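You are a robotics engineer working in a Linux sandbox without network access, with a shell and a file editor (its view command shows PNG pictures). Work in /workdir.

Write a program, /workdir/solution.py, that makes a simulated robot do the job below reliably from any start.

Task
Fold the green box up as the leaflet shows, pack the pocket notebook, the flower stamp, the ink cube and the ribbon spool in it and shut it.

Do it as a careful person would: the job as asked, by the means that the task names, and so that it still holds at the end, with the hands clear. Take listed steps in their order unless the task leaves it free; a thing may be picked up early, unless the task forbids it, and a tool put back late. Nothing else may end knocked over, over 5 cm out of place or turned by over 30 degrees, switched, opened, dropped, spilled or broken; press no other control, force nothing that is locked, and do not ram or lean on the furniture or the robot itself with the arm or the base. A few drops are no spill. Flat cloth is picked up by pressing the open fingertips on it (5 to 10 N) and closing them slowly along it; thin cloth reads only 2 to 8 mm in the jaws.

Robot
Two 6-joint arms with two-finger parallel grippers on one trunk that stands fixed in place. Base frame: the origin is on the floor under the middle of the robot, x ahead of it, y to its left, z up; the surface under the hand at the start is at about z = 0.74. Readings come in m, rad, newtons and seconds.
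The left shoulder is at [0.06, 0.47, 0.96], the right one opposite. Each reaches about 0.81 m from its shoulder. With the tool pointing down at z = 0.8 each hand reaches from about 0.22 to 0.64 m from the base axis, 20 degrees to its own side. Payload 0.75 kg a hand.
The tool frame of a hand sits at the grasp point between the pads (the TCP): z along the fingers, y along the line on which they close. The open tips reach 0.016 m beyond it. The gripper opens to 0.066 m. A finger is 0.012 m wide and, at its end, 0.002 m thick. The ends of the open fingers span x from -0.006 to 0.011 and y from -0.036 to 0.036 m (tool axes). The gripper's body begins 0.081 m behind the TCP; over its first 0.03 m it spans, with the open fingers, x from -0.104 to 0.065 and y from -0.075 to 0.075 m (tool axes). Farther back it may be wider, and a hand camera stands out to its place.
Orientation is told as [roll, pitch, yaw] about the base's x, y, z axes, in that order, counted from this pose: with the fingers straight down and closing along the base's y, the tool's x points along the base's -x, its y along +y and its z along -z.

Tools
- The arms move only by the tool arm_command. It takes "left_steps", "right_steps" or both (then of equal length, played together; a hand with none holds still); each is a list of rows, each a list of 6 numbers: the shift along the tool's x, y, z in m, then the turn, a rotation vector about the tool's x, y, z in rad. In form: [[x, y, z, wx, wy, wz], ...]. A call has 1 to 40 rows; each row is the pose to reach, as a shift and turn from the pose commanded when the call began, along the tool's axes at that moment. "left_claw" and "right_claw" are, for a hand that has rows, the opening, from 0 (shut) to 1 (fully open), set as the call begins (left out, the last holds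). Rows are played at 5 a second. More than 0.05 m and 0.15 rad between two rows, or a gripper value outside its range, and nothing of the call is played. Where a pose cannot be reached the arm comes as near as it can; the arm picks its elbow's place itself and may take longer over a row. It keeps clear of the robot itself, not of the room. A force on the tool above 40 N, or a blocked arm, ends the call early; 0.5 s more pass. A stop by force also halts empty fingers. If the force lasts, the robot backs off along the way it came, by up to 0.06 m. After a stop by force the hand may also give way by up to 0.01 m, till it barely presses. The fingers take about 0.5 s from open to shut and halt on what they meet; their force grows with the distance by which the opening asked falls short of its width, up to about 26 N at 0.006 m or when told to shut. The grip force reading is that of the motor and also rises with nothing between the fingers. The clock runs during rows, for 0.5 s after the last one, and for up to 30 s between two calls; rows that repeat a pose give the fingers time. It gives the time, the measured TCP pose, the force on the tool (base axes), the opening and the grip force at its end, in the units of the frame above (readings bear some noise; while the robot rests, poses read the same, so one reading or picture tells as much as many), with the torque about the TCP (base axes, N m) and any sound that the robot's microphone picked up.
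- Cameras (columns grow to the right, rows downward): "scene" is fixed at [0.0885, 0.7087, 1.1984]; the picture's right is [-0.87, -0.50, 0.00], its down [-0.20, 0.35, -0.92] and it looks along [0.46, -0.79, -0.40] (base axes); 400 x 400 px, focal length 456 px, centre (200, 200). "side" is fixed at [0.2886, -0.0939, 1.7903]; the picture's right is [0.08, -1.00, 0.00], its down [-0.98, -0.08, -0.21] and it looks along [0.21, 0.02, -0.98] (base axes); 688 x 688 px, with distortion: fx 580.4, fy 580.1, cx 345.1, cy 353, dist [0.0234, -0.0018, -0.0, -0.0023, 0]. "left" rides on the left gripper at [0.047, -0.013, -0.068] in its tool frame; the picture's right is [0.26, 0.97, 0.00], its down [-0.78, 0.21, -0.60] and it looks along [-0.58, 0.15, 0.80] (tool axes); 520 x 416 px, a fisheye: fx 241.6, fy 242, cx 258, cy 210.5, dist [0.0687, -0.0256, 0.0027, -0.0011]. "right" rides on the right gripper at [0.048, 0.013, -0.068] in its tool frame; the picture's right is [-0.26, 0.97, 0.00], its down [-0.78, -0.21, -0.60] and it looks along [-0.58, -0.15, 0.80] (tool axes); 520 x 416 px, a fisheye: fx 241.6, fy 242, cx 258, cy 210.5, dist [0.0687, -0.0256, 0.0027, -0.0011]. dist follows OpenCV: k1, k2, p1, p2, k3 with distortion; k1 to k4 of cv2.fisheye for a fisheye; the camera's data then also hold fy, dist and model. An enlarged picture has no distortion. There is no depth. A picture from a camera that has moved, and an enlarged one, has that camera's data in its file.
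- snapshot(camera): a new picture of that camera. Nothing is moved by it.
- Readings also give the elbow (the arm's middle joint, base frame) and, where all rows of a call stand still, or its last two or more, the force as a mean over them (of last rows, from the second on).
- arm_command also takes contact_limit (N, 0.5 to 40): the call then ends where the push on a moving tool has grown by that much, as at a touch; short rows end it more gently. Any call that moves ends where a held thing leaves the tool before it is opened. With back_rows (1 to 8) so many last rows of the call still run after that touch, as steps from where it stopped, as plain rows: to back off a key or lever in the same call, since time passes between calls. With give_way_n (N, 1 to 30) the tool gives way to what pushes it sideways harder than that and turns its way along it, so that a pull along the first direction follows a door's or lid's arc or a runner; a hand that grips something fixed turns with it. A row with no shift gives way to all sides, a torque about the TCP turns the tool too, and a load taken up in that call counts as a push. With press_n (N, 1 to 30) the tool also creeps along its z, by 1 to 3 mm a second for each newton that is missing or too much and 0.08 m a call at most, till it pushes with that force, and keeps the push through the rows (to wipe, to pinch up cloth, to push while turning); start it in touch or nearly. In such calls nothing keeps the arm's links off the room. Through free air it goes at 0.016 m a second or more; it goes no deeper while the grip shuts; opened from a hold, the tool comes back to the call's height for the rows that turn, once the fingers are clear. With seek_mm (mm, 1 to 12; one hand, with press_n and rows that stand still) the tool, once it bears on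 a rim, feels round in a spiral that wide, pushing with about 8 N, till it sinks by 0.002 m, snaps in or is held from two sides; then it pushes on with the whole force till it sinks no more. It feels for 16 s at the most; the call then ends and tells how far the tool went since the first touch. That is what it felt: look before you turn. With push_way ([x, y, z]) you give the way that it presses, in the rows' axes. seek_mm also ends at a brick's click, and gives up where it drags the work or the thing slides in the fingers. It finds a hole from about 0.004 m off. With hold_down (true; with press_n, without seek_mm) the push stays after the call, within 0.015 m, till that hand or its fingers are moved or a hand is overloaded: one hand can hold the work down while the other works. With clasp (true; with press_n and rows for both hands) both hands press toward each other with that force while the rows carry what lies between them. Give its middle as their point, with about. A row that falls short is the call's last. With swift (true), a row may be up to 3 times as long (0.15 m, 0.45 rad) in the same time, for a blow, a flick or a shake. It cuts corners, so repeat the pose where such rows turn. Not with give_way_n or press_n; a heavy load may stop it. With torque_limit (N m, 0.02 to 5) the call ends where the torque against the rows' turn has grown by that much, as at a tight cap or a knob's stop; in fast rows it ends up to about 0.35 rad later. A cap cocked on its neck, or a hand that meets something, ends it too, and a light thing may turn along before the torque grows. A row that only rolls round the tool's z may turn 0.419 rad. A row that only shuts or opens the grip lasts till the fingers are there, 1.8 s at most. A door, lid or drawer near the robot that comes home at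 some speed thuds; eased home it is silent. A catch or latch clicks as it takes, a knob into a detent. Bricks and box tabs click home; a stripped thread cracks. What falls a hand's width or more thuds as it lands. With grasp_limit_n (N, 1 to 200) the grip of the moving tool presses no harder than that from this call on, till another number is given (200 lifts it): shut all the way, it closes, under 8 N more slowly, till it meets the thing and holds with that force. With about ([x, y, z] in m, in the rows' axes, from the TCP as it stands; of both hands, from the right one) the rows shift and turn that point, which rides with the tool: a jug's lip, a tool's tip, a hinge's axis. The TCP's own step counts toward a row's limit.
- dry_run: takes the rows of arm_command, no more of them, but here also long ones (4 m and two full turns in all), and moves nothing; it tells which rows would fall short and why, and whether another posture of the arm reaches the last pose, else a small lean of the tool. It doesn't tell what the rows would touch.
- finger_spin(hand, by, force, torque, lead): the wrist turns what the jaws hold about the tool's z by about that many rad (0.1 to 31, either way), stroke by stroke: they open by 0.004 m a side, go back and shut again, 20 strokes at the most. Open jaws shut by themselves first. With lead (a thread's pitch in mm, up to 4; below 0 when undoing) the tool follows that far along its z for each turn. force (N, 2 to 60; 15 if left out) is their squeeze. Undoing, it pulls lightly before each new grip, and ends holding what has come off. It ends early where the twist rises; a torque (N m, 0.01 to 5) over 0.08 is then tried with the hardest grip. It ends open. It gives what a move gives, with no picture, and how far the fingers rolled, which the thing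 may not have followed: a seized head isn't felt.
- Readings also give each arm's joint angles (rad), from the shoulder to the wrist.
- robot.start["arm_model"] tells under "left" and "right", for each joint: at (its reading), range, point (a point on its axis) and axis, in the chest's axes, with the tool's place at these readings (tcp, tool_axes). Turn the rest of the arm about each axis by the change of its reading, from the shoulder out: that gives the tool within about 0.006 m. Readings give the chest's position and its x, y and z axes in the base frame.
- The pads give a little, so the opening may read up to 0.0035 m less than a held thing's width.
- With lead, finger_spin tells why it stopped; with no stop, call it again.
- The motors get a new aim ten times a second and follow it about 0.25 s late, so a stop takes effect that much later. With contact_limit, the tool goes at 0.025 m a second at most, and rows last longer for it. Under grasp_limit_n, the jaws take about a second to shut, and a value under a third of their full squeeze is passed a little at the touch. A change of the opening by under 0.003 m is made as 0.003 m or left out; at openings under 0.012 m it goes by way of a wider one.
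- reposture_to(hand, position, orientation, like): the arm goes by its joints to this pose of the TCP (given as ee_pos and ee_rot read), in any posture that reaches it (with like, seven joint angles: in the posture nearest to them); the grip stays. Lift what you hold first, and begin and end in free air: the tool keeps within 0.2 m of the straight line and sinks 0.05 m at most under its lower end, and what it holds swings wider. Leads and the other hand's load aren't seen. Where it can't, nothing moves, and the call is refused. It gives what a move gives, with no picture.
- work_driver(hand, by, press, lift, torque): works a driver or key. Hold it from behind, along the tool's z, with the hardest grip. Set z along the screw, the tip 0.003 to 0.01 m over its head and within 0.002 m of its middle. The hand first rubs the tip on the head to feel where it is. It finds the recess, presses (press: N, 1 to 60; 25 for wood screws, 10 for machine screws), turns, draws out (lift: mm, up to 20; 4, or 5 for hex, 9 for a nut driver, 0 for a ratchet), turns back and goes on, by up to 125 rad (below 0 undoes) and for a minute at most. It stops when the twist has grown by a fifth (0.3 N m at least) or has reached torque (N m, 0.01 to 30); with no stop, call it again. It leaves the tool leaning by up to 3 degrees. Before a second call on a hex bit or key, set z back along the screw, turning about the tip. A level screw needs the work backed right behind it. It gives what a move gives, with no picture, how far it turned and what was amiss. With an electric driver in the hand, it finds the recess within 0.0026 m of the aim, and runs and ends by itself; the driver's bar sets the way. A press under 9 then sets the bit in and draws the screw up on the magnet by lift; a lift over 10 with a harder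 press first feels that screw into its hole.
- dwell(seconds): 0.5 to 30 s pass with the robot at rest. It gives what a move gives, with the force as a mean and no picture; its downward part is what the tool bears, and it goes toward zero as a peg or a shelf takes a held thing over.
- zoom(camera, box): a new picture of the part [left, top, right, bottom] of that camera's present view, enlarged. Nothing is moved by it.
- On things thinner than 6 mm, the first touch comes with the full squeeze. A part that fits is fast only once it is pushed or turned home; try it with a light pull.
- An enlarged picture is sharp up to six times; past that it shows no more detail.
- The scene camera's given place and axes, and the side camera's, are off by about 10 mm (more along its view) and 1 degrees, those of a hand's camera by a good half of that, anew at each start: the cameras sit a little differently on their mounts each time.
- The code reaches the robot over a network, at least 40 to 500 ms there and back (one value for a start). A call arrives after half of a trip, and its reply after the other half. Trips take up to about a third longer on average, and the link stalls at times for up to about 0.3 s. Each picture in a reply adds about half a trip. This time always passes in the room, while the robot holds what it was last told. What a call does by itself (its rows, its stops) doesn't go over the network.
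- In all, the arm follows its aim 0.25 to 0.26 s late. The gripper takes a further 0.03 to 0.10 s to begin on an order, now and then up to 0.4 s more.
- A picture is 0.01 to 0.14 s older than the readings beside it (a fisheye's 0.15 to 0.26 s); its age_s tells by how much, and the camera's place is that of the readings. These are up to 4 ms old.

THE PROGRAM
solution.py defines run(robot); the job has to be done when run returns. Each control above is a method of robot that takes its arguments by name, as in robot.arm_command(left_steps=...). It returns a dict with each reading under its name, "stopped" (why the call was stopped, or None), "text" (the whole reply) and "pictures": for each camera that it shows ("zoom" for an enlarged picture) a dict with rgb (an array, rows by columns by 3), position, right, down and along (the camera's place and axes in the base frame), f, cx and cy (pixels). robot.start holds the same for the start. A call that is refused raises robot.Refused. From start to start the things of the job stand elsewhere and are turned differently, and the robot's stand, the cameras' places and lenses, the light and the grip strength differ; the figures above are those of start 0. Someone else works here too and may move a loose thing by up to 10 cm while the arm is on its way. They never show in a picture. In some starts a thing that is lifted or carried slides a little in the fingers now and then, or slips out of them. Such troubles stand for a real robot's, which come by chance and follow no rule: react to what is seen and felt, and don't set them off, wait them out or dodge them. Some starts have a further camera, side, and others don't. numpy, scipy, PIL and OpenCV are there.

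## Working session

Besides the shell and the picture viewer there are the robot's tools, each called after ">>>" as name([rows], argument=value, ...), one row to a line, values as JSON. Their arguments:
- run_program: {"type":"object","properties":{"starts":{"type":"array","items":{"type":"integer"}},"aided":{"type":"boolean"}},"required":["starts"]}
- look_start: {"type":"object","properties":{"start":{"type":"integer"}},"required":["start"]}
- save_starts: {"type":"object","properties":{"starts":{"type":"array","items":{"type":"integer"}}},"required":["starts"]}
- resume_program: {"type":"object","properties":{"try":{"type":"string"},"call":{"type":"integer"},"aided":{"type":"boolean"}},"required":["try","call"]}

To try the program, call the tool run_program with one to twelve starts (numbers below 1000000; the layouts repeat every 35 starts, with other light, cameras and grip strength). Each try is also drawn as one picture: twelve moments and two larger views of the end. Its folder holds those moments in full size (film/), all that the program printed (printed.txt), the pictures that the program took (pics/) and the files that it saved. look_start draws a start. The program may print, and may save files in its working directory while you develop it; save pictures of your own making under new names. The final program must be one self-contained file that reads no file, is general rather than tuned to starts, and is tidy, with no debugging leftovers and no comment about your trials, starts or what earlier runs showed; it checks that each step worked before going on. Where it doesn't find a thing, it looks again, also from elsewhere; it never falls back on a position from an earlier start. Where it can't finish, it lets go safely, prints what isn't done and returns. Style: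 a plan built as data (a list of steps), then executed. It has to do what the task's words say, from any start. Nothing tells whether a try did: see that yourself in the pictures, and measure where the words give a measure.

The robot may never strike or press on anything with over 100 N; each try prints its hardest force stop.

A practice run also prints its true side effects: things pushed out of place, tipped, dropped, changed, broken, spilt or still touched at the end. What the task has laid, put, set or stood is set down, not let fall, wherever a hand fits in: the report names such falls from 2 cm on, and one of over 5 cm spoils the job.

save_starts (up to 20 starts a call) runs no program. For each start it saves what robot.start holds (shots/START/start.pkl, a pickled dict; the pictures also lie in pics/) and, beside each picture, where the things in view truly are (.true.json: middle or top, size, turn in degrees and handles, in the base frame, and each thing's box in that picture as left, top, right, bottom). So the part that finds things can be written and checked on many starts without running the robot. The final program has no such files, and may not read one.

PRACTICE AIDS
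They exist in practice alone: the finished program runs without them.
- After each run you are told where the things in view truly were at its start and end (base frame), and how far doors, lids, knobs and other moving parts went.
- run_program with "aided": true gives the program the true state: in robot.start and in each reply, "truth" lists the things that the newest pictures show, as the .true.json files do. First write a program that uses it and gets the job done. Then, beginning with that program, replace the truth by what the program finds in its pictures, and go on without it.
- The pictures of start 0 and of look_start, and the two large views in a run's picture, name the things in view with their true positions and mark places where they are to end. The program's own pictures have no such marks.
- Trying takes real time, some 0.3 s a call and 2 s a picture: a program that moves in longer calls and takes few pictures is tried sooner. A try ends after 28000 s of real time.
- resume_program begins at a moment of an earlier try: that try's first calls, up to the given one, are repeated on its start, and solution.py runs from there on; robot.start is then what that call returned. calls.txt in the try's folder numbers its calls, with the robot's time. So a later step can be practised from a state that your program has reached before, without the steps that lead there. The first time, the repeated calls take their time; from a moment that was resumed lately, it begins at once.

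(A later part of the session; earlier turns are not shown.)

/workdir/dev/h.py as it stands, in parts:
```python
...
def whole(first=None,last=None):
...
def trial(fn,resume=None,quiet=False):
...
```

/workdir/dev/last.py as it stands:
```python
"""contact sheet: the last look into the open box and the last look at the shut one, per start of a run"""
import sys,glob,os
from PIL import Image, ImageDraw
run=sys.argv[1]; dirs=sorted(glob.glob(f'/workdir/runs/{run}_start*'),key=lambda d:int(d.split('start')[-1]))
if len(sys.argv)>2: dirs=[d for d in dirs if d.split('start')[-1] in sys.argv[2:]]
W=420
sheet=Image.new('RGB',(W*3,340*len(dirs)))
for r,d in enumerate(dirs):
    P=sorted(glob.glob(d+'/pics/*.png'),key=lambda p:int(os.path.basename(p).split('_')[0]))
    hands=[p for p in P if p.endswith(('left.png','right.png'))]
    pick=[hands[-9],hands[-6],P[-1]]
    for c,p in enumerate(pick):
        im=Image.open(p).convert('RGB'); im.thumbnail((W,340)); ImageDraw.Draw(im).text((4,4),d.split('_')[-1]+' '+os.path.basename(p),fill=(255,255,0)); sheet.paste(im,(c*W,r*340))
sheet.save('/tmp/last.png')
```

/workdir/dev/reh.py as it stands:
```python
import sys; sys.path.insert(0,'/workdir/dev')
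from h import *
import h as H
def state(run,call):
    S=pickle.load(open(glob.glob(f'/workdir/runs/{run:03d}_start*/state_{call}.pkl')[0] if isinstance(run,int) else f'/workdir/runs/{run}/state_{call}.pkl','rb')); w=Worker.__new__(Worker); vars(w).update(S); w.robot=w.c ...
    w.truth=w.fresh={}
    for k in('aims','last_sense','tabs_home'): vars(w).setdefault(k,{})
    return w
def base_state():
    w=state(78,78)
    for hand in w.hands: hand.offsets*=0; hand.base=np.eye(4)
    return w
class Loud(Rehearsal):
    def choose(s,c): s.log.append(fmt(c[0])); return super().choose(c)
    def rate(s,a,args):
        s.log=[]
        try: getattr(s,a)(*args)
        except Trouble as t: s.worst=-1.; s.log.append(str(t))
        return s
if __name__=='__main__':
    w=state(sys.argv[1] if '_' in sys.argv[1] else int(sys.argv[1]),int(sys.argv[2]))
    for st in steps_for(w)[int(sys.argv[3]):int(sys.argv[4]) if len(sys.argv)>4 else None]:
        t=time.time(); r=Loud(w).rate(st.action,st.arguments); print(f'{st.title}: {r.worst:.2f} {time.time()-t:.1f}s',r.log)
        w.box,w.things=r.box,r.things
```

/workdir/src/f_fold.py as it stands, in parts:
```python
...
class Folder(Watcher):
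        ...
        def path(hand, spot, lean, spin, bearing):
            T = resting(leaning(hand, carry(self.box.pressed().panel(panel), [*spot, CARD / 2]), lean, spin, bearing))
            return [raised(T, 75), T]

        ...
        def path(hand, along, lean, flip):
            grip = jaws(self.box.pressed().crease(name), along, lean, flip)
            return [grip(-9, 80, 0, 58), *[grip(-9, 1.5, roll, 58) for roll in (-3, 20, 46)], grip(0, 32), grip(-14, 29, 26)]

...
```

>>> run_program(starts=[100,106,108,110,112,114,117,119,120,121,124,129])

```text
start 100: the program ran to its end; ended at 2389 s after 1168 calls; force stops 0; side effects: none; picture: runs/125_start100/film.png
truly, at the start (base frame, m): green box middle [0.4, -0.056, 0.741], turned 42.0 degrees; pocket notebook middle [0.301, 0.384, 0.748], turned -167.0 degrees; green box inside top [0.399, -0.055, 0.743], turned 42.0 degrees; flower stamp middle [0.467, 0.3, 0.75], turned -77.0 degrees; ink cube middle [0.543, -0.376, 0.75], turned 71.0 degrees; ribbon spool middle [0.438, -0.307, 0.749], turned -100.0 degrees; green box left front ear middle [0.391, -0.21, 0.741], turned to -0.0 degrees (shut 90.0, open 0.0); green box right lid wing middle [0.334, 0.165, 0.741], turned to 0.0 degrees (shut 90.0, open 0.0); green box right back ear middle [0.411, 0.095, 0.741], turned to 0.0 degrees (shut 90.0, open 0.0); green box back wall middle [0.329, 0.021, 0.741], turned to -0.0 degrees (shut 90.0, open 0.0); green box lid middle [0.262, 0.095, 0.741], turned to -0.0 degrees (shut 90.0, open 0.0); green box left side middle [0.319, -0.131, 0.741], turned to 0.0 degrees (shut 90.0, open 0.0); green box front wall middle [0.471, -0.134, 0.741], turned to -0.0 degrees (shut 90.0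, open 0.0); green box wall top middle [0.489, -0.154, 0.741], turned to -0.0 degrees (shut 90.0, open 0.0); green box inner wall middle [0.507, -0.174, 0.741], turned to 0.0 degrees (shut 90.0, open 0.0); green box lid flap middle [0.198, 0.166, 0.741], turned to 0.0 degrees (shut 90.0, open 0.0)
truly, at the end (base frame, m): green box middle [0.41, -0.046, 0.741], turned -12.0 degrees; pocket notebook middle [0.417, -0.007, 0.751], turned 79.0 degrees; green box inside top [0.41, -0.044, 0.743], turned -12.0 degrees; flower stamp middle [0.353, -0.06, 0.753], turned -11.0 degrees; ink cube middle [0.456, -0.082, 0.753], turned 77.0 degrees; ribbon spool middle [0.405, -0.072, 0.752], turned -110.0 degrees
truly, parts that move: green box left front ear turns from 90 (shut) to 0 (open) degrees: -0 at the start, -72.7 to 143.7 on the way, 89.6 at the end; green box right lid wing turns from 90 (shut) to 0 (open) degrees: 0 at the start, -0.3 to 158.7 on the way, 94.2 at the end; green box right back ear turns from 90 (shut) to 0 (open) degrees: 0 at the start, -76.9 to 150.7 on the way, 89.4 at the end; green box back wall turns from 90 (shut) to 0 (open) degrees: -0 at the start, -1.3 to 90.5 on the way, 87.5 at the end; green box lid turns from 90 (shut) to 0 (open) degrees: -0 at the start, -0.4 to 95 on the way, 94.9 at the end; green box left side turns from 90 (shut) to 0 (open) degrees: 0 at the start, 0 to 158.9 on the way, 89.9 at the end; green box front wall turns from 90 (shut) to 0 (open) degrees: -0 at the start, -0.2 to 90.6 on the way, 89.4 at the end; green box wall top turns from 90 (shut) to 0 (open) degrees: -0 at the start, -0.2 to 95 on the way, 93.6 at the end
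The box is folded, packed and shut.

start 106: the program ran to its end; ended at 2247 s after 1151 calls; force stops 0; side effects: none; picture: runs/125_start106/film.png
truly, at the start (base frame, m): green box middle [0.408, -0.031, 0.741], turned 31.0 degrees; pocket notebook middle [0.575, 0.264, 0.748], turned 57.0 degrees; green box inside top [0.407, -0.029, 0.743], turned 31.0 degrees; flower stamp middle [0.51, 0.414, 0.75], turned 90.0 degrees; ink cube middle [0.26, -0.429, 0.75], turned -89.0 degrees; ribbon spool middle [0.278, -0.313, 0.749], turned -107.0 degrees; green box left front ear middle [0.368, -0.179, 0.741], turned to -0.0 degrees (shut 90.0, open 0.0); green box lid middle [0.303, 0.146, 0.741], turned to -0.0 degrees (shut 90.0, open 0.0); green box back wall middle [0.354, 0.06, 0.741], turned to -0.0 degrees (shut 90.0, open 0.0); green box right lid wing middle [0.388, 0.199, 0.741], turned to 0.0 degrees (shut 90.0, open 0.0); green box inner wall middle [0.489, -0.167, 0.741], turned to 0.0 degrees (shut 90.0, open 0.0); green box wall top middle [0.475, -0.145, 0.741], turned to -0.0 degrees (shut 90.0, open 0.0); green box front wall middle [0.461, -0.121, 0.741], turned to -0.0 degrees (shut 90.0, open 0.0); green box left lid wing middle [0.216, 0.098, 0.741], turned to 0.0 degrees (shut 90.0, open 0.0); green box right back ear middle [0.449, 0.115, 0.741], turned to 0.0 degrees (shut 90.0, open 0.0); green box lid flap middle [0.255, 0.228, 0.741], turned to 0.0 degrees (shut 90.0, open 0.0)
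truly, at the end (base frame, m): green box middle [0.403, -0.012, 0.741], turned -1.0 degrees; pocket notebook middle [0.403, 0.025, 0.751], turned 90.0 degrees; green box inside top [0.403, -0.011, 0.743], turned -1.0 degrees; flower stamp middle [0.353, -0.036, 0.753], turned 0.0 degrees; ink cube middle [0.459, -0.038, 0.753], turned 90.0 degrees; ribbon spool middle [0.402, -0.042, 0.752], turned -138.0 degrees
truly, parts that move: green box left front ear turns from 90 (shut) to 0 (open) degrees: -0 at the start, -73.9 to 143.4 on the way, 89.6 at the end; green box lid turns from 90 (shut) to 0 (open) degrees: -0 at the start, -0.3 to 95 on the way, 94.6 at the end; green box back wall turns from 90 (shut) to 0 (open) degrees: -0 at the start, -1.8 to 90.5 on the way, 87.5 at the end; green box right lid wing turns from 90 (shut) to 0 (open) degrees: 0 at the start, 0 to 156.6 on the way, 93.1 at the end; green box inner wall turns from 90 (shut) to 0 (open) degrees: 0 at the start, 0 to 135.1 on the way, 86.7 at the end; green box wall top turns from 90 (shut) to 0 (open) degrees: -0 at the start, -0.2 to 94.4 on the way, 92.5 at the end; green box front wall turns from 90 (shut) to 0 (open) degrees: -0 at the start, -0.2 to 90.7 on the way, 89.4 at the end; green box left lid wing turns from 90 (shut) to 0 (open) degrees: 0 at the start, 0 to 156.9 on the way, 93.1 at the end
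The box is folded, packed and shut.

start 108: the program ran to its end; ended at 2723 s after 1234 calls; force stops 0; side effects: none; picture: runs/125_start108/film.png
truly, at the start (base frame, m): green box middle [0.462, -0.072, 0.741], turned 12.0 degrees; pocket notebook middle [0.426, 0.448, 0.748], turned 172.0 degrees; green box inside top [0.462, -0.07, 0.743], turned 12.0 degrees; flower stamp middle [0.415, 0.306, 0.75], turned 11.0 degrees; ink cube middle [0.36, -0.3, 0.75], turned -139.0 degrees; ribbon spool middle [0.518, -0.426, 0.749], turned -167.0 degrees; green box left side middle [0.354, -0.094, 0.741], turned to 0.0 degrees (shut 90.0, open 0.0); green box left front ear middle [0.376, -0.199, 0.741], turned to -0.0 degrees (shut 90.0, open 0.0); green box left back ear middle [0.333, 0.009, 0.741], turned to 0.0 degrees (shut 90.0, open 0.0); green box front wall middle [0.483, -0.175, 0.741], turned to -0.0 degrees (shut 90.0, open 0.0); green box left lid wing middle [0.322, 0.112, 0.741], turned to 0.0 degrees (shut 90.0, open 0.0); green box wall top middle [0.488, -0.201, 0.741], turned to -0.0 degrees (shut 90.0, open 0.0); green box back wall middle [0.441, 0.032, 0.741], turned to -0.0 degrees (shut 90.0, open 0.0); green box lid middle [0.421, 0.13, 0.741], turned to 0.0 degrees (shut 90.0, open 0.0); green box lid flap middle [0.402, 0.223, 0.741], turned to 0.0 degrees (shut 90.0, open 0.0); green box inner wall middle [0.494, -0.227, 0.741], turned to 0.0 degrees (shut 90.0, open 0.0)
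truly, at the end (base frame, m): green box middle [0.403, -0.025, 0.741], turned -2.0 degrees; pocket notebook middle [0.402, 0.012, 0.751], turned 89.0 degrees; green box inside top [0.403, -0.023, 0.743], turned -2.0 degrees; flower stamp middle [0.351, -0.046, 0.753], turned 90.0 degrees; ink cube middle [0.453, -0.054, 0.753], turned -90.0 degrees; ribbon spool middle [0.401, -0.056, 0.752], turned -165.0 degrees
truly, parts that move: green box left side turns from 90 (shut) to 0 (open) degrees: 0 at the start, 0 to 158.7 on the way, 89.8 at the end; green box left front ear turns from 90 (shut) to 0 (open) degrees: -0 at the start, -71.9 to 143 on the way, 89.6 at the end; green box left back ear turns from 90 (shut) to 0 (open) degrees: 0 at the start, -71.8 to 156.6 on the way, 89.4 at the end; green box front wall turns from 90 (shut) to 0 (open) degrees: -0 at the start, -0.2 to 90.5 on the way, 89.4 at the end; green box left lid wing turns from 90 (shut) to 0 (open) degrees: 0 at the start, 0 to 158.6 on the way, 94.3 at the end; green box wall top turns from 90 (shut) to 0 (open) degrees: -0 at the start, -0.2 to 96.8 on the way, 94.2 at the end; green box back wall turns from 90 (shut) to 0 (open) degrees: -0 at the start, -1.3 to 90.6 on the way, 87.4 at the end; green box lid turns from 90 (shut) to 0 (open) degrees: 0 at the start, -0.6 to 94.4 on the way, 94 at the end
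While trying to pack the pocket notebook: the jaws missed the pocket notebook.
The box is folded, packed and shut.

start 110: the program ran to its end; ended at 2370 s after 1122 calls; force stops 0; side effects: none; picture: runs/125_start110/film.png
truly, at the start (base frame, m): green box middle [0.38, -0.008, 0.741], turned 0.0 degrees; pocket notebook middle [0.552, 0.345, 0.748], turned 19.0 degrees; green box inside top [0.38, -0.006, 0.743], turned 0.0 degrees; flower stamp middle [0.398, 0.36, 0.75], turned -117.0 degrees; ink cube middle [0.56, -0.299, 0.75], turned -78.0 degrees; ribbon spool middle [0.672, -0.304, 0.749], turned 83.0 degrees; green box lid middle [0.378, 0.197, 0.741], turned to 0.0 degrees (shut 90.0, open 0.0); green box inner wall middle [0.38, -0.167, 0.741], turned to 0.0 degrees (shut 90.0, open 0.0); green box wall top middle [0.38, -0.14, 0.741], turned to -0.0 degrees (shut 90.0, open 0.0); green box front wall middle [0.38, -0.113, 0.741], turned to -0.0 degrees (shut 90.0, open 0.0); green box left lid wing middle [0.278, 0.2, 0.741], turned to 0.0 degrees (shut 90.0, open 0.0); green box back wall middle [0.379, 0.097, 0.741], turned to -0.0 degrees (shut 90.0, open 0.0); green box lid flap middle [0.378, 0.293, 0.741], turned to 0.0 degrees (shut 90.0, open 0.0); green box right lid wing middle [0.478, 0.201, 0.741], turned to 0.0 degrees (shut 90.0, open 0.0); green box left front ear middle [0.27, -0.116, 0.741], turned to -0.0 degrees (shut 90.0, open 0.0); green box right front ear middle [0.49, -0.115, 0.741], turned to -0.0 degrees (shut 90.0, open 0.0)
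truly, at the end (base frame, m): green box middle [0.404, -0.015, 0.741], turned -1.0 degrees; pocket notebook middle [0.405, 0.023, 0.751], turned -90.0 degrees; green box inside top [0.404, -0.013, 0.743], turned -1.0 degrees; flower stamp middle [0.352, -0.038, 0.753], turned 90.0 degrees; ink cube middle [0.453, -0.042, 0.753], turned -91.0 degrees; ribbon spool middle [0.405, -0.043, 0.752], turned 142.0 degrees
truly, parts that move: green box lid turns from 90 (shut) to 0 (open) degrees: 0 at the start, -1.2 to 94.9 on the way, 94.4 at the end; green box inner wall turns from 90 (shut) to 0 (open) degrees: 0 at the start, 0 to 131.1 on the way, 87 at the end; green box wall top turns from 90 (shut) to 0 (open) degrees: -0 at the start, -0.2 to 95 on the way, 92.2 at the end; green box front wall turns from 90 (shut) to 0 (open) degrees: -0 at the start, -0.2 to 90.6 on the way, 89.4 at the end; green box left lid wing turns from 90 (shut) to 0 (open) degrees: 0 at the start, 0 to 157.5 on the way, 93.4 at the end; green box back wall turns from 90 (shut) to 0 (open) degrees: -0 at the start, -1.4 to 90.5 on the way, 87.5 at the end; green box lid flap turns from 90 (shut) to 0 (open) degrees: 0 at the start, -0.1 to 141 on the way, 85.3 at the end; green box right lid wing turns from 90 (shut) to 0 (open) degrees: 0 at the start, 0 to 156.7 on the way, 93.2 at the end
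The box is folded, packed and shut.

start 112: the program ran to its end; ended at 2516 s after 1137 calls; force stops 0; side effects: none; picture: runs/125_start112/film.png
truly, at the start (base frame, m): green box middle [0.462, -0.037, 0.741], turned -4.0 degrees; pocket notebook middle [0.285, 0.377, 0.748], turned -162.0 degrees; green box inside top [0.462, -0.035, 0.743], turned -4.0 degrees; flower stamp middle [0.296, 0.283, 0.75], turned -102.0 degrees; ink cube middle [0.396, -0.499, 0.75], turned -6.0 degrees; ribbon spool middle [0.438, -0.427, 0.749], turned -84.0 degrees; green box left front ear middle [0.345, -0.137, 0.741], turned to -0.0 degrees (shut 90.0, open 0.0); green box inner wall middle [0.452, -0.195, 0.741], turned to 0.0 degrees (shut 90.0, open 0.0); green box wall top middle [0.453, -0.169, 0.741], turned to -0.0 degrees (shut 90.0, open 0.0); green box front wall middle [0.455, -0.142, 0.741], turned to -0.0 degrees (shut 90.0, open 0.0); green box left back ear middle [0.359, 0.075, 0.741], turned to 0.0 degrees (shut 90.0, open 0.0); green box left side middle [0.352, -0.03, 0.741], turned to 0.0 degrees (shut 90.0, open 0.0); green box left lid wing middle [0.375, 0.178, 0.741], turned to 0.0 degrees (shut 90.0, open 0.0); green box back wall middle [0.468, 0.068, 0.741], turned to -0.0 degrees (shut 90.0, open 0.0); green box lid middle [0.475, 0.168, 0.741], turned to 0.0 degrees (shut 90.0, open 0.0); green box right front ear middle [0.565, -0.151, 0.741], turned to -0.0 degrees (shut 90.0, open 0.0)
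truly, at the end (base frame, m): green box middle [0.405, -0.018, 0.741], turned -2.0 degrees; pocket notebook middle [0.405, 0.019, 0.751], turned 89.0 degrees; green box inside top [0.405, -0.016, 0.743], turned -2.0 degrees; flower stamp middle [0.352, -0.043, 0.753], turned -2.0 degrees; ink cube middle [0.458, -0.046, 0.753], turned 89.0 degrees; ribbon spool middle [0.404, -0.046, 0.752], turned -22.0 degrees
truly, parts that move: green box left front ear turns from 90 (shut) to 0 (open) degrees: -0 at the start, -72.7 to 145.3 on the way, 89.6 at the end; green box inner wall turns from 90 (shut) to 0 (open) degrees: 0 at the start, 0 to 130.6 on the way, 86 at the end; green box wall top turns from 90 (shut) to 0 (open) degrees: -0 at the start, -0.2 to 94.8 on the way, 93.2 at the end; green box front wall turns from 90 (shut) to 0 (open) degrees: -0 at the start, -0.2 to 90.6 on the way, 89.4 at the end; green box left back ear turns from 90 (shut) to 0 (open) degrees: 0 at the start, -72.7 to 155 on the way, 89.4 at the end; green box left side turns from 90 (shut) to 0 (open) degrees: 0 at the start, 0 to 158.9 on the way, 89.8 at the end; green box left lid wing turns from 90 (shut) to 0 (open) degrees: 0 at the start, 0 to 156.2 on the way, 92.9 at the end; green box back wall turns from 90 (shut) to 0 (open) degrees: -0 at the start, -1.4 to 90.5 on the way, 87.3 at the end
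The box is folded, packed and shut.

start 114: the program ran to its end; ended at 529 s after 276 calls; force stops 0; side effects: none; picture: runs/125_start114/film.png
truly, at the start (base frame, m): green box middle [0.423, -0.082, 0.741], turned 28.0 degrees; pocket notebook middle [0.442, 0.391, 0.748], turned 133.0 degrees; green box inside top [0.423, -0.08, 0.743], turned 28.0 degrees; flower stamp middle [0.479, 0.257, 0.75], turned 83.0 degrees; ink cube middle [0.405, -0.335, 0.75], turned 59.0 degrees; ribbon spool middle [0.318, -0.37, 0.749], turned 48.0 degrees; green box left front ear middle [0.378, -0.229, 0.741], turned to -0.0 degrees (shut 90.0, open 0.0); green box left side middle [0.326, -0.134, 0.741], turned to 0.0 degrees (shut 90.0, open 0.0); green box front wall middle [0.474, -0.174, 0.741], turned to -0.0 degrees (shut 90.0, open 0.0); green box wall top middle [0.486, -0.198, 0.741], turned to -0.0 degrees (shut 90.0, open 0.0); green box inner wall middle [0.499, -0.221, 0.741], turned to 0.0 degrees (shut 90.0, open 0.0); green box lid middle [0.325, 0.099, 0.741], turned to -0.0 degrees (shut 90.0, open 0.0); green box back wall middle [0.373, 0.011, 0.741], turned to -0.0 degrees (shut 90.0, open 0.0); green box left back ear middle [0.277, -0.042, 0.741], turned to 0.0 degrees (shut 90.0, open 0.0); green box right lid wing middle [0.412, 0.149, 0.741], turned to 0.0 degrees (shut 90.0, open 0.0); green box left lid wing middle [0.236, 0.054, 0.741], turned to 0.0 degrees (shut 90.0, open 0.0)
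truly, at the end (base frame, m): green box middle [0.386, -0.081, 0.742], turned 9.0 degrees; pocket notebook middle [0.442, 0.391, 0.748], turned 133.0 degrees; green box inside top [0.386, -0.08, 0.743], turned 9.0 degrees; flower stamp middle [0.377, 0.504, 0.75], turned 90.0 degrees; ink cube middle [0.405, -0.335, 0.75], turned 59.0 degrees; ribbon spool middle [0.318, -0.37, 0.749], turned 48.0 degrees
truly, parts that move: green box left front ear turns from 90 (shut) to 0 (open) degrees: -0 at the start, -0 to 0.1 on the way, 0.1 at the end; green box left side turns from 90 (shut) to 0 (open) degrees: 0 at the start, 0 to 0.1 on the way, 0.1 at the end; green box front wall turns from 90 (shut) to 0 (open) degrees: -0 at the start, -0 to -0 on the way, 0 at the end; green box wall top turns from 90 (shut) to 0 (open) degrees: -0 at the start, -0.2 to -0 on the way, -0.2 at the end; green box inner wall turns from 90 (shut) to 0 (open) degrees: 0 at the start, 0 to 0.3 on the way, 0.2 at the end; green box lid turns from 90 (shut) to 0 (open) degrees: -0 at the start, -0 to -0 on the way, 0 at the end; green box back wall turns from 90 (shut) to 0 (open) degrees: -0 at the start, -0 to -0 on the way, 0 at the end; green box left back ear turns from 90 (shut) to 0 (open) degrees: 0 at the start, 0 to 0 on the way, 0 at the end
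Not done: slide the blank to the middle, lift the right side, fold the right side, lift the left side, fold the left side, turn in the left front ear, turn in the right front ear, turn in the left back ear, turn in the right back ear, lift the front wall, raise the front wall, lock the inner wall, fold the back wall up, lay the lid back on the table, lift the right lid wing, fold the right lid wing, lift the left lid wing, fold the left lid wing, lift the lid flap, fold the lid flap, raise the lid again, pack the pocket notebook, pack the ribbon spool, pack the flower stamp, pack the ink cube, shut the lid

start 117: the program ran to its end; ended at 2550 s after 1255 calls; force stops 0; side effects: none; picture: runs/125_start117/film.png
truly, at the start (base frame, m): green box middle [0.324, 0.016, 0.741], turned 27.0 degrees; pocket notebook middle [0.334, 0.406, 0.748], turned 33.0 degrees; green box inside top [0.324, 0.017, 0.743], turned 27.0 degrees; flower stamp middle [0.435, 0.268, 0.75], turned 91.0 degrees; ink cube middle [0.474, -0.249, 0.75], turned -18.0 degrees; ribbon spool middle [0.349, -0.246, 0.749], turned -158.0 degrees; green box left front ear middle [0.276, -0.13, 0.741], turned to -0.0 degrees (shut 90.0, open 0.0); green box wall top middle [0.385, -0.102, 0.741], turned to -0.0 degrees (shut 90.0, open 0.0); green box front wall middle [0.373, -0.078, 0.741], turned to -0.0 degrees (shut 90.0, open 0.0); green box inner wall middle [0.397, -0.125, 0.741], turned to 0.0 degrees (shut 90.0, open 0.0); green box back wall middle [0.276, 0.109, 0.741], turned to -0.0 degrees (shut 90.0, open 0.0); green box right back ear middle [0.374, 0.159, 0.741], turned to 0.0 degrees (shut 90.0, open 0.0); green box left side middle [0.227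, -0.035, 0.741], turned to 0.0 degrees (shut 90.0, open 0.0); green box lid middle [0.23, 0.198, 0.741], turned to -0.0 degrees (shut 90.0, open 0.0); green box right lid wing middle [0.317, 0.247, 0.741], turned to 0.0 degrees (shut 90.0, open 0.0); green box right front ear middle [0.472, -0.029, 0.741], turned to -0.0 degrees (shut 90.0, open 0.0)
truly, at the end (base frame, m): green box middle [0.406, -0.01, 0.741], turned 1.0 degrees; pocket notebook middle [0.407, 0.027, 0.751], turned -89.0 degrees; green box inside top [0.406, -0.008, 0.743], turned 1.0 degrees; flower stamp middle [0.356, -0.037, 0.753], turned 1.0 degrees; ink cube middle [0.458, -0.038, 0.753], turned 1.0 degrees; ribbon spool middle [0.406, -0.041, 0.752], turned 174.0 degrees
truly, parts that move: green box left front ear turns from 90 (shut) to 0 (open) degrees: -0 at the start, -73.3 to 147.7 on the way, 89.6 at the end; green box wall top turns from 90 (shut) to 0 (open) degrees: -0 at the start, -0.4 to 94.3 on the way, 92.4 at the end; green box front wall turns from 90 (shut) to 0 (open) degrees: -0 at the start, -0.2 to 90.6 on the way, 89.4 at the end; green box inner wall turns from 90 (shut) to 0 (open) degrees: 0 at the start, 0 to 131.8 on the way, 86.7 at the end; green box back wall turns from 90 (shut) to 0 (open) degrees: -0 at the start, -1.3 to 90.5 on the way, 87.5 at the end; green box right back ear turns from 90 (shut) to 0 (open) degrees: 0 at the start, -76.3 to 153.9 on the way, 89.4 at the end; green box left side turns from 90 (shut) to 0 (open) degrees: 0 at the start, 0 to 159.1 on the way, 90.2 at the end; green box lid turns from 90 (shut) to 0 (open) degrees: -0 at the start, -2.4 to 95 on the way, 95 at the end
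The box is folded, packed and shut.

start 119: the program ran to its end; ended at 2550 s after 1146 calls; force stops 0; side effects: none; picture: runs/125_start119/film.png
truly, at the start (base frame, m): green box middle [0.312, -0.069, 0.741], turned -174.0 degrees; pocket notebook middle [0.444, 0.236, 0.748], turned -159.0 degrees; green box inside top [0.312, -0.071, 0.743], turned -174.0 degrees; flower stamp middle [0.572, 0.359, 0.75], turned 143.0 degrees; ink cube middle [0.454, -0.394, 0.75], turned 53.0 degrees; ribbon spool middle [0.358, -0.458, 0.749], turned 135.0 degrees; green box left front ear middle [0.41, 0.049, 0.741], turned to -0.0 degrees (shut 90.0, open 0.0); green box inner wall middle [0.295, 0.089, 0.741], turned to 0.0 degrees (shut 90.0, open 0.0); green box wall top middle [0.298, 0.062, 0.741], turned to -0.0 degrees (shut 90.0, open 0.0); green box front wall middle [0.301, 0.036, 0.741], turned to -0.0 degrees (shut 90.0, open 0.0); green box left lid wing middle [0.433, -0.266, 0.741], turned to 0.0 degrees (shut 90.0, open 0.0); green box left side middle [0.421, -0.058, 0.741], turned to 0.0 degrees (shut 90.0, open 0.0); green box lid middle [0.333, -0.273, 0.741], turned to 0.0 degrees (shut 90.0, open 0.0); green box left back ear middle [0.432, -0.162, 0.741], turned to 0.0 degrees (shut 90.0, open 0.0); green box back wall middle [0.323, -0.174, 0.741], turned to -0.0 degrees (shut 90.0, open 0.0); green box lid flap middle [0.343, -0.368, 0.741], turned to 0.0 degrees (shut 90.0, open 0.0)
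truly, at the end (base frame, m): green box middle [0.418, -0.045, 0.741], turned 180.0 degrees; pocket notebook middle [0.418, -0.082, 0.751], turned -91.0 degrees; green box inside top [0.418, -0.046, 0.743], turned 180.0 degrees; flower stamp middle [0.367, -0.019, 0.753], turned 90.0 degrees; ink cube middle [0.466, -0.02, 0.753], turned 89.0 degrees; ribbon spool middle [0.419, -0.018, 0.752], turned 159.0 degrees
truly, parts that move: green box left front ear turns from 90 (shut) to 0 (open) degrees: -0 at the start, -76.4 to 145.2 on the way, 89.6 at the end; green box inner wall turns from 90 (shut) to 0 (open) degrees: 0 at the start, 0 to 135.3 on the way, 86.2 at the end; green box wall top turns from 90 (shut) to 0 (open) degrees: -0 at the start, -0.1 to 94.7 on the way, 92.9 at the end; green box front wall turns from 90 (shut) to 0 (open) degrees: -0 at the start, -0.2 to 90.7 on the way, 89.4 at the end; green box left lid wing turns from 90 (shut) to 0 (open) degrees: 0 at the start, 0 to 160.8 on the way, 95.4 at the end; green box left side turns from 90 (shut) to 0 (open) degrees: 0 at the start, 0 to 160.1 on the way, 90.4 at the end; green box lid turns from 90 (shut) to 0 (open) degrees: 0 at the start, -1.1 to 95 on the way, 94.5 at the end; green box left back ear turns from 90 (shut) to 0 (open) degrees: 0 at the start, -76.4 to 156.2 on the way, 89.5 at the end
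The box is folded, packed and shut.

start 120: the program ran to its end; ended at 3068 s after 1289 calls; force stops 0; side effects: none; picture: runs/125_start120/film.png
truly, at the start (base frame, m): green box middle [0.481, 0.023, 0.741], turned -15.0 degrees; pocket notebook middle [0.452, 0.424, 0.748], turned -33.0 degrees; green box inside top [0.482, 0.025, 0.743], turned -15.0 degrees; flower stamp middle [0.37, 0.27, 0.75], turned 34.0 degrees; ink cube middle [0.45, -0.376, 0.75], turned 180.0 degrees; ribbon spool middle [0.606, -0.302, 0.749], turned 69.0 degrees; green box left back ear middle [0.401, 0.152, 0.741], turned to 0.0 degrees (shut 90.0, open 0.0); green box left front ear middle [0.348, -0.053, 0.741], turned to -0.0 degrees (shut 90.0, open 0.0); green box left lid wing middle [0.437, 0.25, 0.741], turned to 0.0 degrees (shut 90.0, open 0.0); green box inner wall middle [0.441, -0.13, 0.741], turned to 0.0 degrees (shut 90.0, open 0.0); green box wall top middle [0.448, -0.105, 0.741], turned to -0.0 degrees (shut 90.0, open 0.0); green box left side middle [0.375, 0.051, 0.741], turned to 0.0 degrees (shut 90.0, open 0.0); green box front wall middle [0.455, -0.079, 0.741], turned to -0.0 degrees (shut 90.0, open 0.0); green box back wall middle [0.508, 0.125, 0.741], turned to -0.0 degrees (shut 90.0, open 0.0); green box lid middle [0.533, 0.222, 0.741], turned to 0.0 degrees (shut 90.0, open 0.0); green box lid flap middle [0.557, 0.314, 0.741], turned to 0.0 degrees (shut 90.0, open 0.0)
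truly, at the end (base frame, m): green box middle [0.405, -0.013, 0.741], turned -1.0 degrees; pocket notebook middle [0.406, 0.024, 0.751], turned -91.0 degrees; green box inside top [0.405, -0.011, 0.743], turned -1.0 degrees; flower stamp middle [0.354, -0.036, 0.753], turned 0.0 degrees; ink cube middle [0.458, -0.04, 0.753], turned 179.0 degrees; ribbon spool middle [0.407, -0.042, 0.752], turned 116.0 degrees
truly, parts that move: green box left back ear turns from 90 (shut) to 0 (open) degrees: 0 at the start, -72.9 to 153.3 on the way, 89.5 at the end; green box left front ear turns from 90 (shut) to 0 (open) degrees: -0 at the start, -73 to 144.1 on the way, 89.6 at the end; green box left lid wing turns from 90 (shut) to 0 (open) degrees: 0 at the start, 0 to 157.2 on the way, 93.4 at the end; green box inner wall turns from 90 (shut) to 0 (open) degrees: 0 at the start, 0 to 136 on the way, 86.1 at the end; green box wall top turns from 90 (shut) to 0 (open) degrees: -0 at the start, -0.4 to 94.9 on the way, 93.1 at the end; green box left side turns from 90 (shut) to 0 (open) degrees: 0 at the start, 0 to 159 on the way, 89.8 at the end; green box front wall turns from 90 (shut) to 0 (open) degrees: -0 at the start, -0.3 to 90.7 on the way, 89.4 at the end; green box back wall turns from 90 (shut) to 0 (open) degrees: -0 at the start, -1.3 to 90.5 on the way, 87.4 at the end
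While trying to slide the blank to the middle: the jaws missed the flower stamp.
While trying to turn in the left front ear: the box has been moved.
While trying to lift the right lid wing: the card clung to a fingertip.
The box is folded, packed and shut.

start 121: the program ran to its end; ended at 2413 s after 1177 calls; force stops 0; side effects: none; picture: runs/125_start121/film.png
truly, at the start (base frame, m): green box middle [0.422, -0.018, 0.741], turned -30.0 degrees; pocket notebook middle [0.362, 0.28, 0.748], turned 135.0 degrees; green box inside top [0.423, -0.017, 0.743], turned -30.0 degrees; flower stamp middle [0.524, 0.361, 0.75], turned -163.0 degrees; ink cube middle [0.466, -0.474, 0.75], turned 38.0 degrees; ribbon spool middle [0.373, -0.315, 0.749], turned 37.0 degrees; green box left back ear middle [0.379, 0.127, 0.741], turned to 0.0 degrees (shut 90.0, open 0.0); green box left lid wing middle [0.439, 0.212, 0.741], turned to 0.0 degrees (shut 90.0, open 0.0); green box back wall middle [0.474, 0.073, 0.741], turned to -0.0 degrees (shut 90.0, open 0.0); green box wall top middle [0.356, -0.133, 0.741], turned to -0.0 degrees (shut 90.0, open 0.0); green box inner wall middle [0.342, -0.156, 0.741], turned to 0.0 degrees (shut 90.0, open 0.0); green box front wall middle [0.369, -0.109, 0.741], turned to -0.0 degrees (shut 90.0, open 0.0); green box left side middle [0.326, 0.037, 0.741], turned to 0.0 degrees (shut 90.0, open 0.0); green box lid middle [0.524, 0.159, 0.741], turned to 0.0 degrees (shut 90.0, open 0.0); green box left front ear middle [0.273, -0.056, 0.741], turned to -0.0 degrees (shut 90.0, open 0.0); green box right front ear middle [0.463, -0.166, 0.741], turned to -0.0 degrees (shut 90.0, open 0.0)
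truly, at the end (base frame, m): green box middle [0.405, -0.017, 0.741], turned -1.0 degrees; pocket notebook middle [0.404, 0.021, 0.751], turned 90.0 degrees; green box inside top [0.405, -0.015, 0.743], turned -1.0 degrees; flower stamp middle [0.353, -0.042, 0.753], turned 179.0 degrees; ink cube middle [0.456, -0.045, 0.753], turned 90.0 degrees; ribbon spool middle [0.405, -0.047, 0.752], turned 22.0 degrees
truly, parts that move: green box left back ear turns from 90 (shut) to 0 (open) degrees: 0 at the start, -71.5 to 154.1 on the way, 89.4 at the end; green box left lid wing turns from 90 (shut) to 0 (open) degrees: 0 at the start, 0 to 157.3 on the way, 93.4 at the end; green box back wall turns from 90 (shut) to 0 (open) degrees: -0 at the start, -1.3 to 90.5 on the way, 87.5 at the end; green box wall top turns from 90 (shut) to 0 (open) degrees: -0 at the start, -1.2 to 94.1 on the way, 92.3 at the end; green box inner wall turns from 90 (shut) to 0 (open) degrees: 0 at the start, 0 to 138.9 on the way, 86.9 at the end; green box front wall turns from 90 (shut) to 0 (open) degrees: -0 at the start, -0.2 to 90.7 on the way, 89.4 at the end; green box left side turns from 90 (shut) to 0 (open) degrees: 0 at the start, 0 to 158.6 on the way, 90 at the end; green box lid turns from 90 (shut) to 0 (open) degrees: 0 at the start, -0.4 to 95 on the way, 94.5 at the end
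While trying to slide the blank to the middle: the jaws missed the pocket notebook.
The box is folded, packed and shut.

start 124: the program ran to its end; ended at 2980 s after 1346 calls; force stops 0; side effects: none; picture: runs/125_start124/film.png
truly, at the start (base frame, m): green box middle [0.286, -0.124, 0.741], turned 2.0 degrees; pocket notebook middle [0.33, 0.373, 0.748], turned 119.0 degrees; green box inside top [0.286, -0.122, 0.743], turned 2.0 degrees; flower stamp middle [0.435, 0.229, 0.75], turned 45.0 degrees; ink cube middle [0.517, -0.314, 0.75], turned -147.0 degrees; ribbon spool middle [0.425, -0.369, 0.749], turned 111.0 degrees; green box right lid wing middle [0.377, 0.089, 0.741], turned to 0.0 degrees (shut 90.0, open 0.0); green box lid middle [0.278, 0.082, 0.741], turned to 0.0 degrees (shut 90.0, open 0.0); green box lid flap middle [0.274, 0.177, 0.741], turned to 0.0 degrees (shut 90.0, open 0.0); green box right front ear middle [0.4, -0.226, 0.741], turned to -0.0 degrees (shut 90.0, open 0.0); green box wall top middle [0.291, -0.256, 0.741], turned to -0.0 degrees (shut 90.0, open 0.0); green box inner wall middle [0.292, -0.282, 0.741], turned to 0.0 degrees (shut 90.0, open 0.0); green box front wall middle [0.29, -0.229, 0.741], turned to -0.0 degrees (shut 90.0, open 0.0); green box back wall middle [0.282, -0.018, 0.741], turned to -0.0 degrees (shut 90.0, open 0.0); green box right back ear middle [0.391, -0.014, 0.741], turned to 0.0 degrees (shut 90.0, open 0.0); green box left lid wing middle [0.177, 0.081, 0.741], turned to 0.0 degrees (shut 90.0, open 0.0)
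truly, at the end (base frame, m): green box middle [0.384, -0.016, 0.741], turned 0.0 degrees; pocket notebook middle [0.386, 0.02, 0.751], turned 91.0 degrees; green box inside top [0.384, -0.014, 0.743], turned 0.0 degrees; flower stamp middle [0.33, -0.043, 0.753], turned 0.0 degrees; ink cube middle [0.435, -0.043, 0.753], turned -90.0 degrees; ribbon spool middle [0.385, -0.044, 0.752], turned 123.0 degrees
truly, parts that move: green box right lid wing turns from 90 (shut) to 0 (open) degrees: 0 at the start, 0 to 154.1 on the way, 91.5 at the end; green box lid turns from 90 (shut) to 0 (open) degrees: 0 at the start, -2.8 to 95 on the way, 94.8 at the end; green box lid flap turns from 90 (shut) to 0 (open) degrees: 0 at the start, -0.1 to 142.1 on the way, 84.9 at the end; green box right front ear turns from 90 (shut) to 0 (open) degrees: -0 at the start, -75.8 to 143.4 on the way, 89.6 at the end; green box wall top turns from 90 (shut) to 0 (open) degrees: -0 at the start, -0.1 to 95 on the way, 93.3 at the end; green box inner wall turns from 90 (shut) to 0 (open) degrees: 0 at the start, 0 to 131.9 on the way, 85.8 at the end; green box front wall turns from 90 (shut) to 0 (open) degrees: -0 at the start, -0.2 to 90.7 on the way, 89.4 at the end; green box back wall turns from 90 (shut) to 0 (open) degrees: -0 at the start, -1.4 to 90.5 on the way, 87.5 at the end
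While trying to lift the right side: the card clung to a fingertip.
The box is folded, packed and shut.

start 129: the program ran to its end; ended at 2470 s after 1193 calls; force stops 0; side effects: none; picture: runs/125_start129/film.png
truly, at the start (base frame, m): green box middle [0.284, 0.22, 0.741], turned -158.0 degrees; pocket notebook middle [0.274, 0.479, 0.748], turned -16.0 degrees; green box inside top [0.285, 0.218, 0.743], turned -158.0 degrees; flower stamp middle [0.377, 0.463, 0.75], turned -51.0 degrees; ink cube middle [0.284, -0.145, 0.75], turned 100.0 degrees; ribbon spool middle [0.37, -0.243, 0.749], turned 45.0 degrees; green box right lid wing middle [0.268, -0.011, 0.741], turned to 0.0 degrees (shut 90.0, open 0.0); green box lid middle [0.36, 0.029, 0.741], turned to 0.0 degrees (shut 90.0, open 0.0); green box right back ear middle [0.221, 0.082, 0.741], turned to 0.0 degrees (shut 90.0, open 0.0); green box back wall middle [0.323, 0.122, 0.741], turned to -0.0 degrees (shut 90.0, open 0.0); green box lid flap middle [0.395, -0.06, 0.741], turned to 0.0 degrees (shut 90.0, open 0.0); green box left lid wing middle [0.454, 0.063, 0.741], turned to 0.0 degrees (shut 90.0, open 0.0); green box right side middle [0.182, 0.179, 0.741], turned to 0.0 degrees (shut 90.0, open 0.0); green box left back ear middle [0.425, 0.163, 0.741], turned to 0.0 degrees (shut 90.0, open 0.0); green box left side middle [0.387, 0.26, 0.741], turned to 0.0 degrees (shut 90.0, open 0.0); green box left front ear middle [0.347, 0.36, 0.741], turned to -0.0 degrees (shut 90.0, open 0.0)
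truly, at the end (base frame, m): green box middle [0.408, -0.041, 0.741], turned -179.0 degrees; pocket notebook middle [0.408, -0.078, 0.751], turned -88.0 degrees; green box inside top [0.408, -0.042, 0.743], turned -179.0 degrees; flower stamp middle [0.357, -0.017, 0.753], turned -89.0 degrees
truly, parts that move: green box right lid wing turns from 90 (shut) to 0 (open) degrees: 0 at the start, 0 to 157.8 on the way, 93.5 at the end; green box lid turns from 90 (shut) to 0 (open) degrees: 0 at the start, -1.2 to 94.1 on the way, 93.3 at the end; green box right back ear turns from 90 (shut) to 0 (open) degrees: 0 at the start, -72.7 to 154.3 on the way, 89.4 at the end; green box back wall turns from 90 (shut) to 0 (open) degrees: -0 at the start, -1.4 to 90.5 on the way, 87.4 at the end; green box lid flap turns from 90 (shut) to 0 (open) degrees: 0 at the start, -0.1 to 140 on the way, 86.3 at the end; green box left lid wing turns from 90 (shut) to 0 (open) degrees: 0 at the start, 0 to 157.4 on the way, 93.6 at the end; green box right side turns from 90 (shut) to 0 (open) degrees: 0 at the start, 0 to 158.9 on the way, 89.8 at the end; green box left back ear turns from 90 (shut) to 0 (open) degrees: 0 at the start, -75.3 to 155 on the way, 89.5 at the end
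The box is folded, packed and shut.
```

View /workdir/runs/125_start114/film.png

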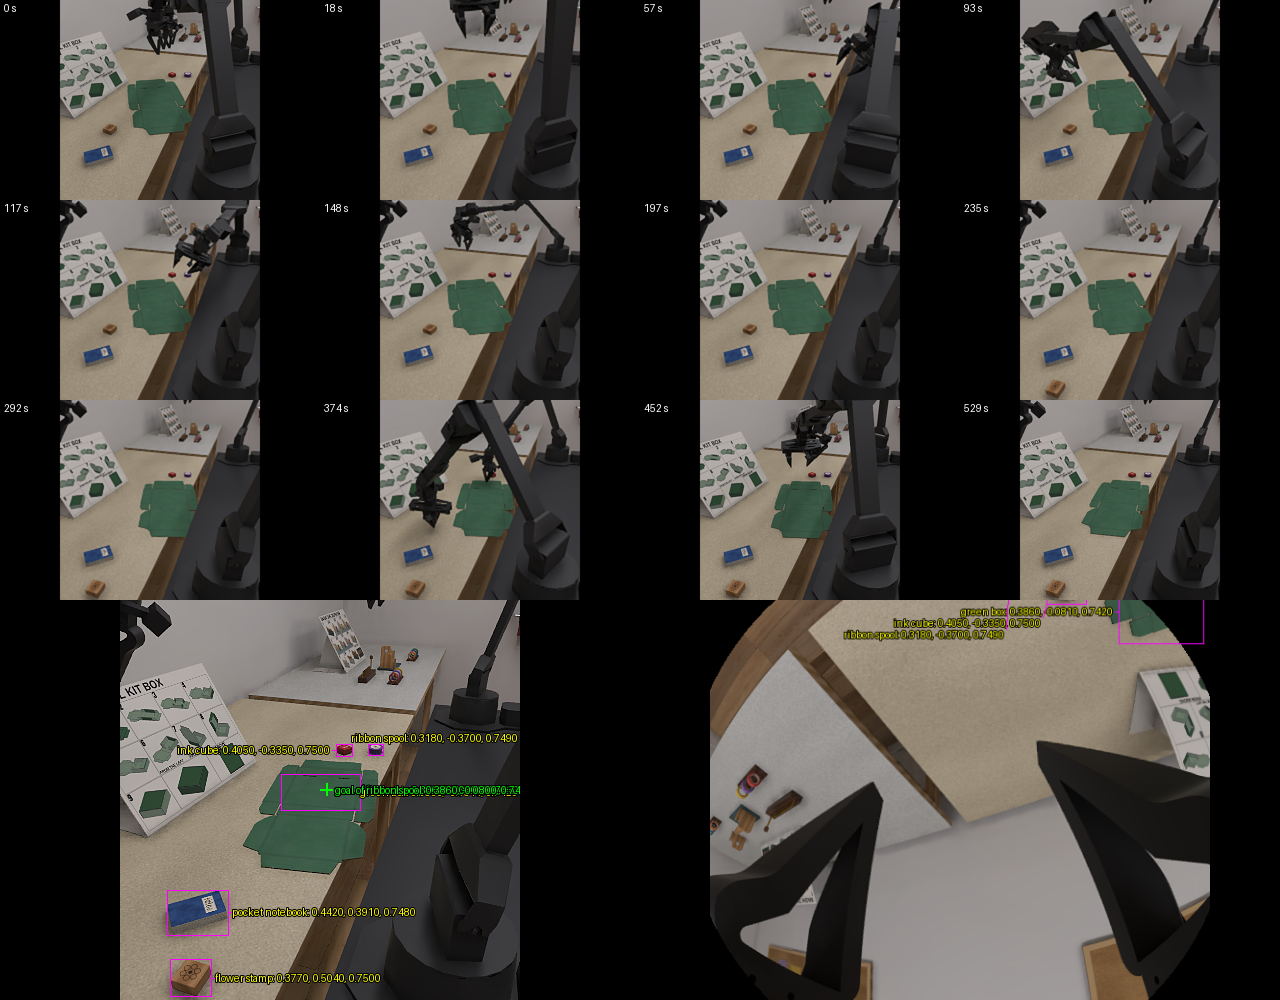

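```bash
cd /workdir; cat dev/replay.py; python dev/last.py 125 129; ls shots | tr '\n' ' '
```

```text
"""replay.py RUN_startS [n:trouble_at_pic ...]: feeds a pure run's pictures to the present code; saves states in /tmp/rp_S_<step>.pkl"""
import sys; sys.path.insert(0,'/workdir/dev')
from reh import *
class End(Exception): pass
class Fake:
    class Refused(Exception): pass
class Replay(Worker):
    gripping=staticmethod(Rehearsal.gripping)
    def call(s,*a,**k): pass
    anchor=call
    def play(s,postures,pushes=None,widths=None,**o):
        for hand,q in postures.items():
            hand.goal=hand.read=q[-1]; hand.width=(widths or {}).get(hand,hand.width)
            if hand.load and s.last in s.drops: s.drops.remove(s.last); hand.width=0; raise Trouble('injected')
    def lock_front(s,*a): super().lock_front(*a); s.clicks=2
    def picture(s,camera,points=None):
        if not s.files: raise End
        f=s.files.pop(0); kind=os.path.basename(f)[:-4].split('_')[1]; s.last=int(os.path.basename(f).split('_')[0])
        if kind!=(camera if points is None else 'zoom'): print('DESYNC',f,camera,points is None); raise End
        j=json.load(open(f[:-3]+'json')); j['rgb']=cv2.imread(f)[...,::-1].copy()
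        if kind in('left','right'):
            h=getattr(s,kind); h.reading=camera_pose(j)@inverse(h.given_mount); h.read=h.solve_as_read(h.reading)
        return j
    def read_box(s,views,names,*a):
        old=dict(s.box.angle); super().read_box(views,names,*a)
        print('  look',s.last,pl(s.box.place),' '.join(f'{short(k)}={v:.0f}' for k,v in s.box.angle.items() if k in names or abs(v-old[k])>3),flush=True)
    def note_things(s,views,names,*a,**k):
        old=dict(s.things); m=super().note_things(views,names,*a,**k); o=[short(n)+pl(T) for n,T in s.things.items() if T is not old.get(n)]
        if o: print('  things',s.last,*o)
        return m
    def perform(s,step):
        k=[x[:3] for x in steps_for(s)].index(step[:3]); print(f'#{k}',step.title,s.last,flush=True)
        pickle.dump({n:v for n,v in vars(s).items() if n not in('robot','cameras')},open(f'/tmp/rp_{s.no}_{k}.pkl','wb'))
        return super().perform(step)
    def slide(s,g): print('  slide',pl(g)); super().slide(g)
def rp(no,k):
    w=Worker.__new__(Worker); vars(w).update(pickle.load(open(f'/tmp/rp_{no}_{k}.pkl','rb'))); w.robot=w.cameras=None; return w
if __name__=='__main__':
    run=sys.argv[1]; no=run.split('start')[1]
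    robot=Fake(); robot.start=pickle.load(open(f'/workdir/shots/{no}/start.pkl','rb'))
    w=Replay(robot); w.no=no; w.last=0; w.drops=list(map(int,sys.argv[2:]))
    w.files=sorted((f for f in glob.glob(f'/workdir/runs/{run}/pics/*.png') if not os.path.basename(f).startswith('000')),key=lambda f:int(os.path.basename(f).split('_')[0]))
    with suppress(End):
        w.carry_out([SURVEY]); w.carry_out(steps_for(w)[1:])
0 1 10 11 12 13 14 15 16 17 18 19 2 20 21 22 23 24 25 26 27 28 29 3 30 31 32 33 34 4 5 6 7 70 8 9 98 
```

View /tmp/last.png

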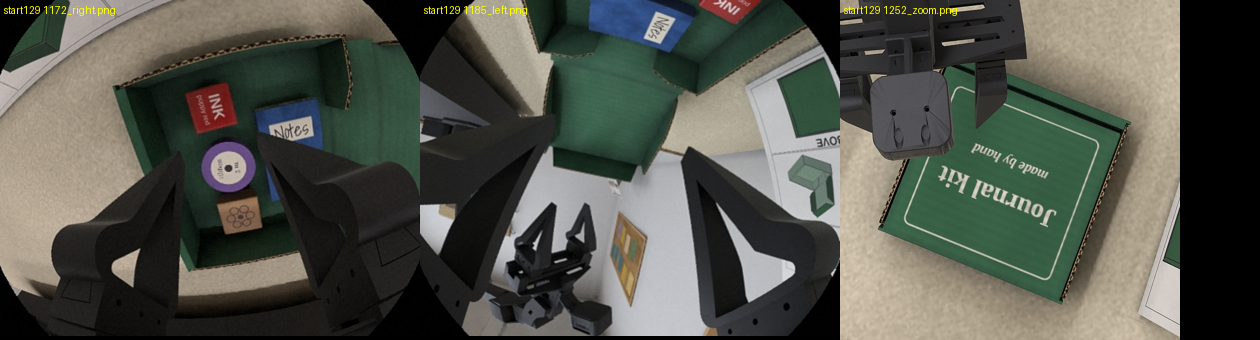

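>>> save_starts(starts=[114])

```text
shots/114: start.pkl, pics/000_scene.true.json, pics/000_right.true.json, pics/000_left.true.json, pics/000_side.true.json
```

```bash
cd /workdir && timeout 550 python dev/replay.py 125_start114 2>&1 | tail -30
```

```text
#0 find the box and the things 0
  things 102 pn(444,390,-46.5) rs(317,-372,28.3) fs(481,254,85.5) ic(406,-338,147.0)
#1 slide the blank to the middle 102
  things 110 fs(482,254,84.0)
  things 125 fs(381,501,-91.5)
  slide (410,-80,0.0)
  look 158 (351,-91,16.8) 
  slide (410,-80,0.0)
  look 195 (369,-84,17.3) 
  slide (410,-80,0.0)
  look 231 (367,-87,15.5) 
  slide (410,-80,0.0)
  look 267 (369,-77,15.2) 
  slide (410,-80,0.0)
  look 303 (388,-84,9.1) 
```

```bash
cd /workdir && cat > solution.py <<'E'
import sys; sys.path.insert(0,'/workdir/dev')
from h import *
run=trial(whole(0,2),None,True)
E
```

```text
(no output)
```

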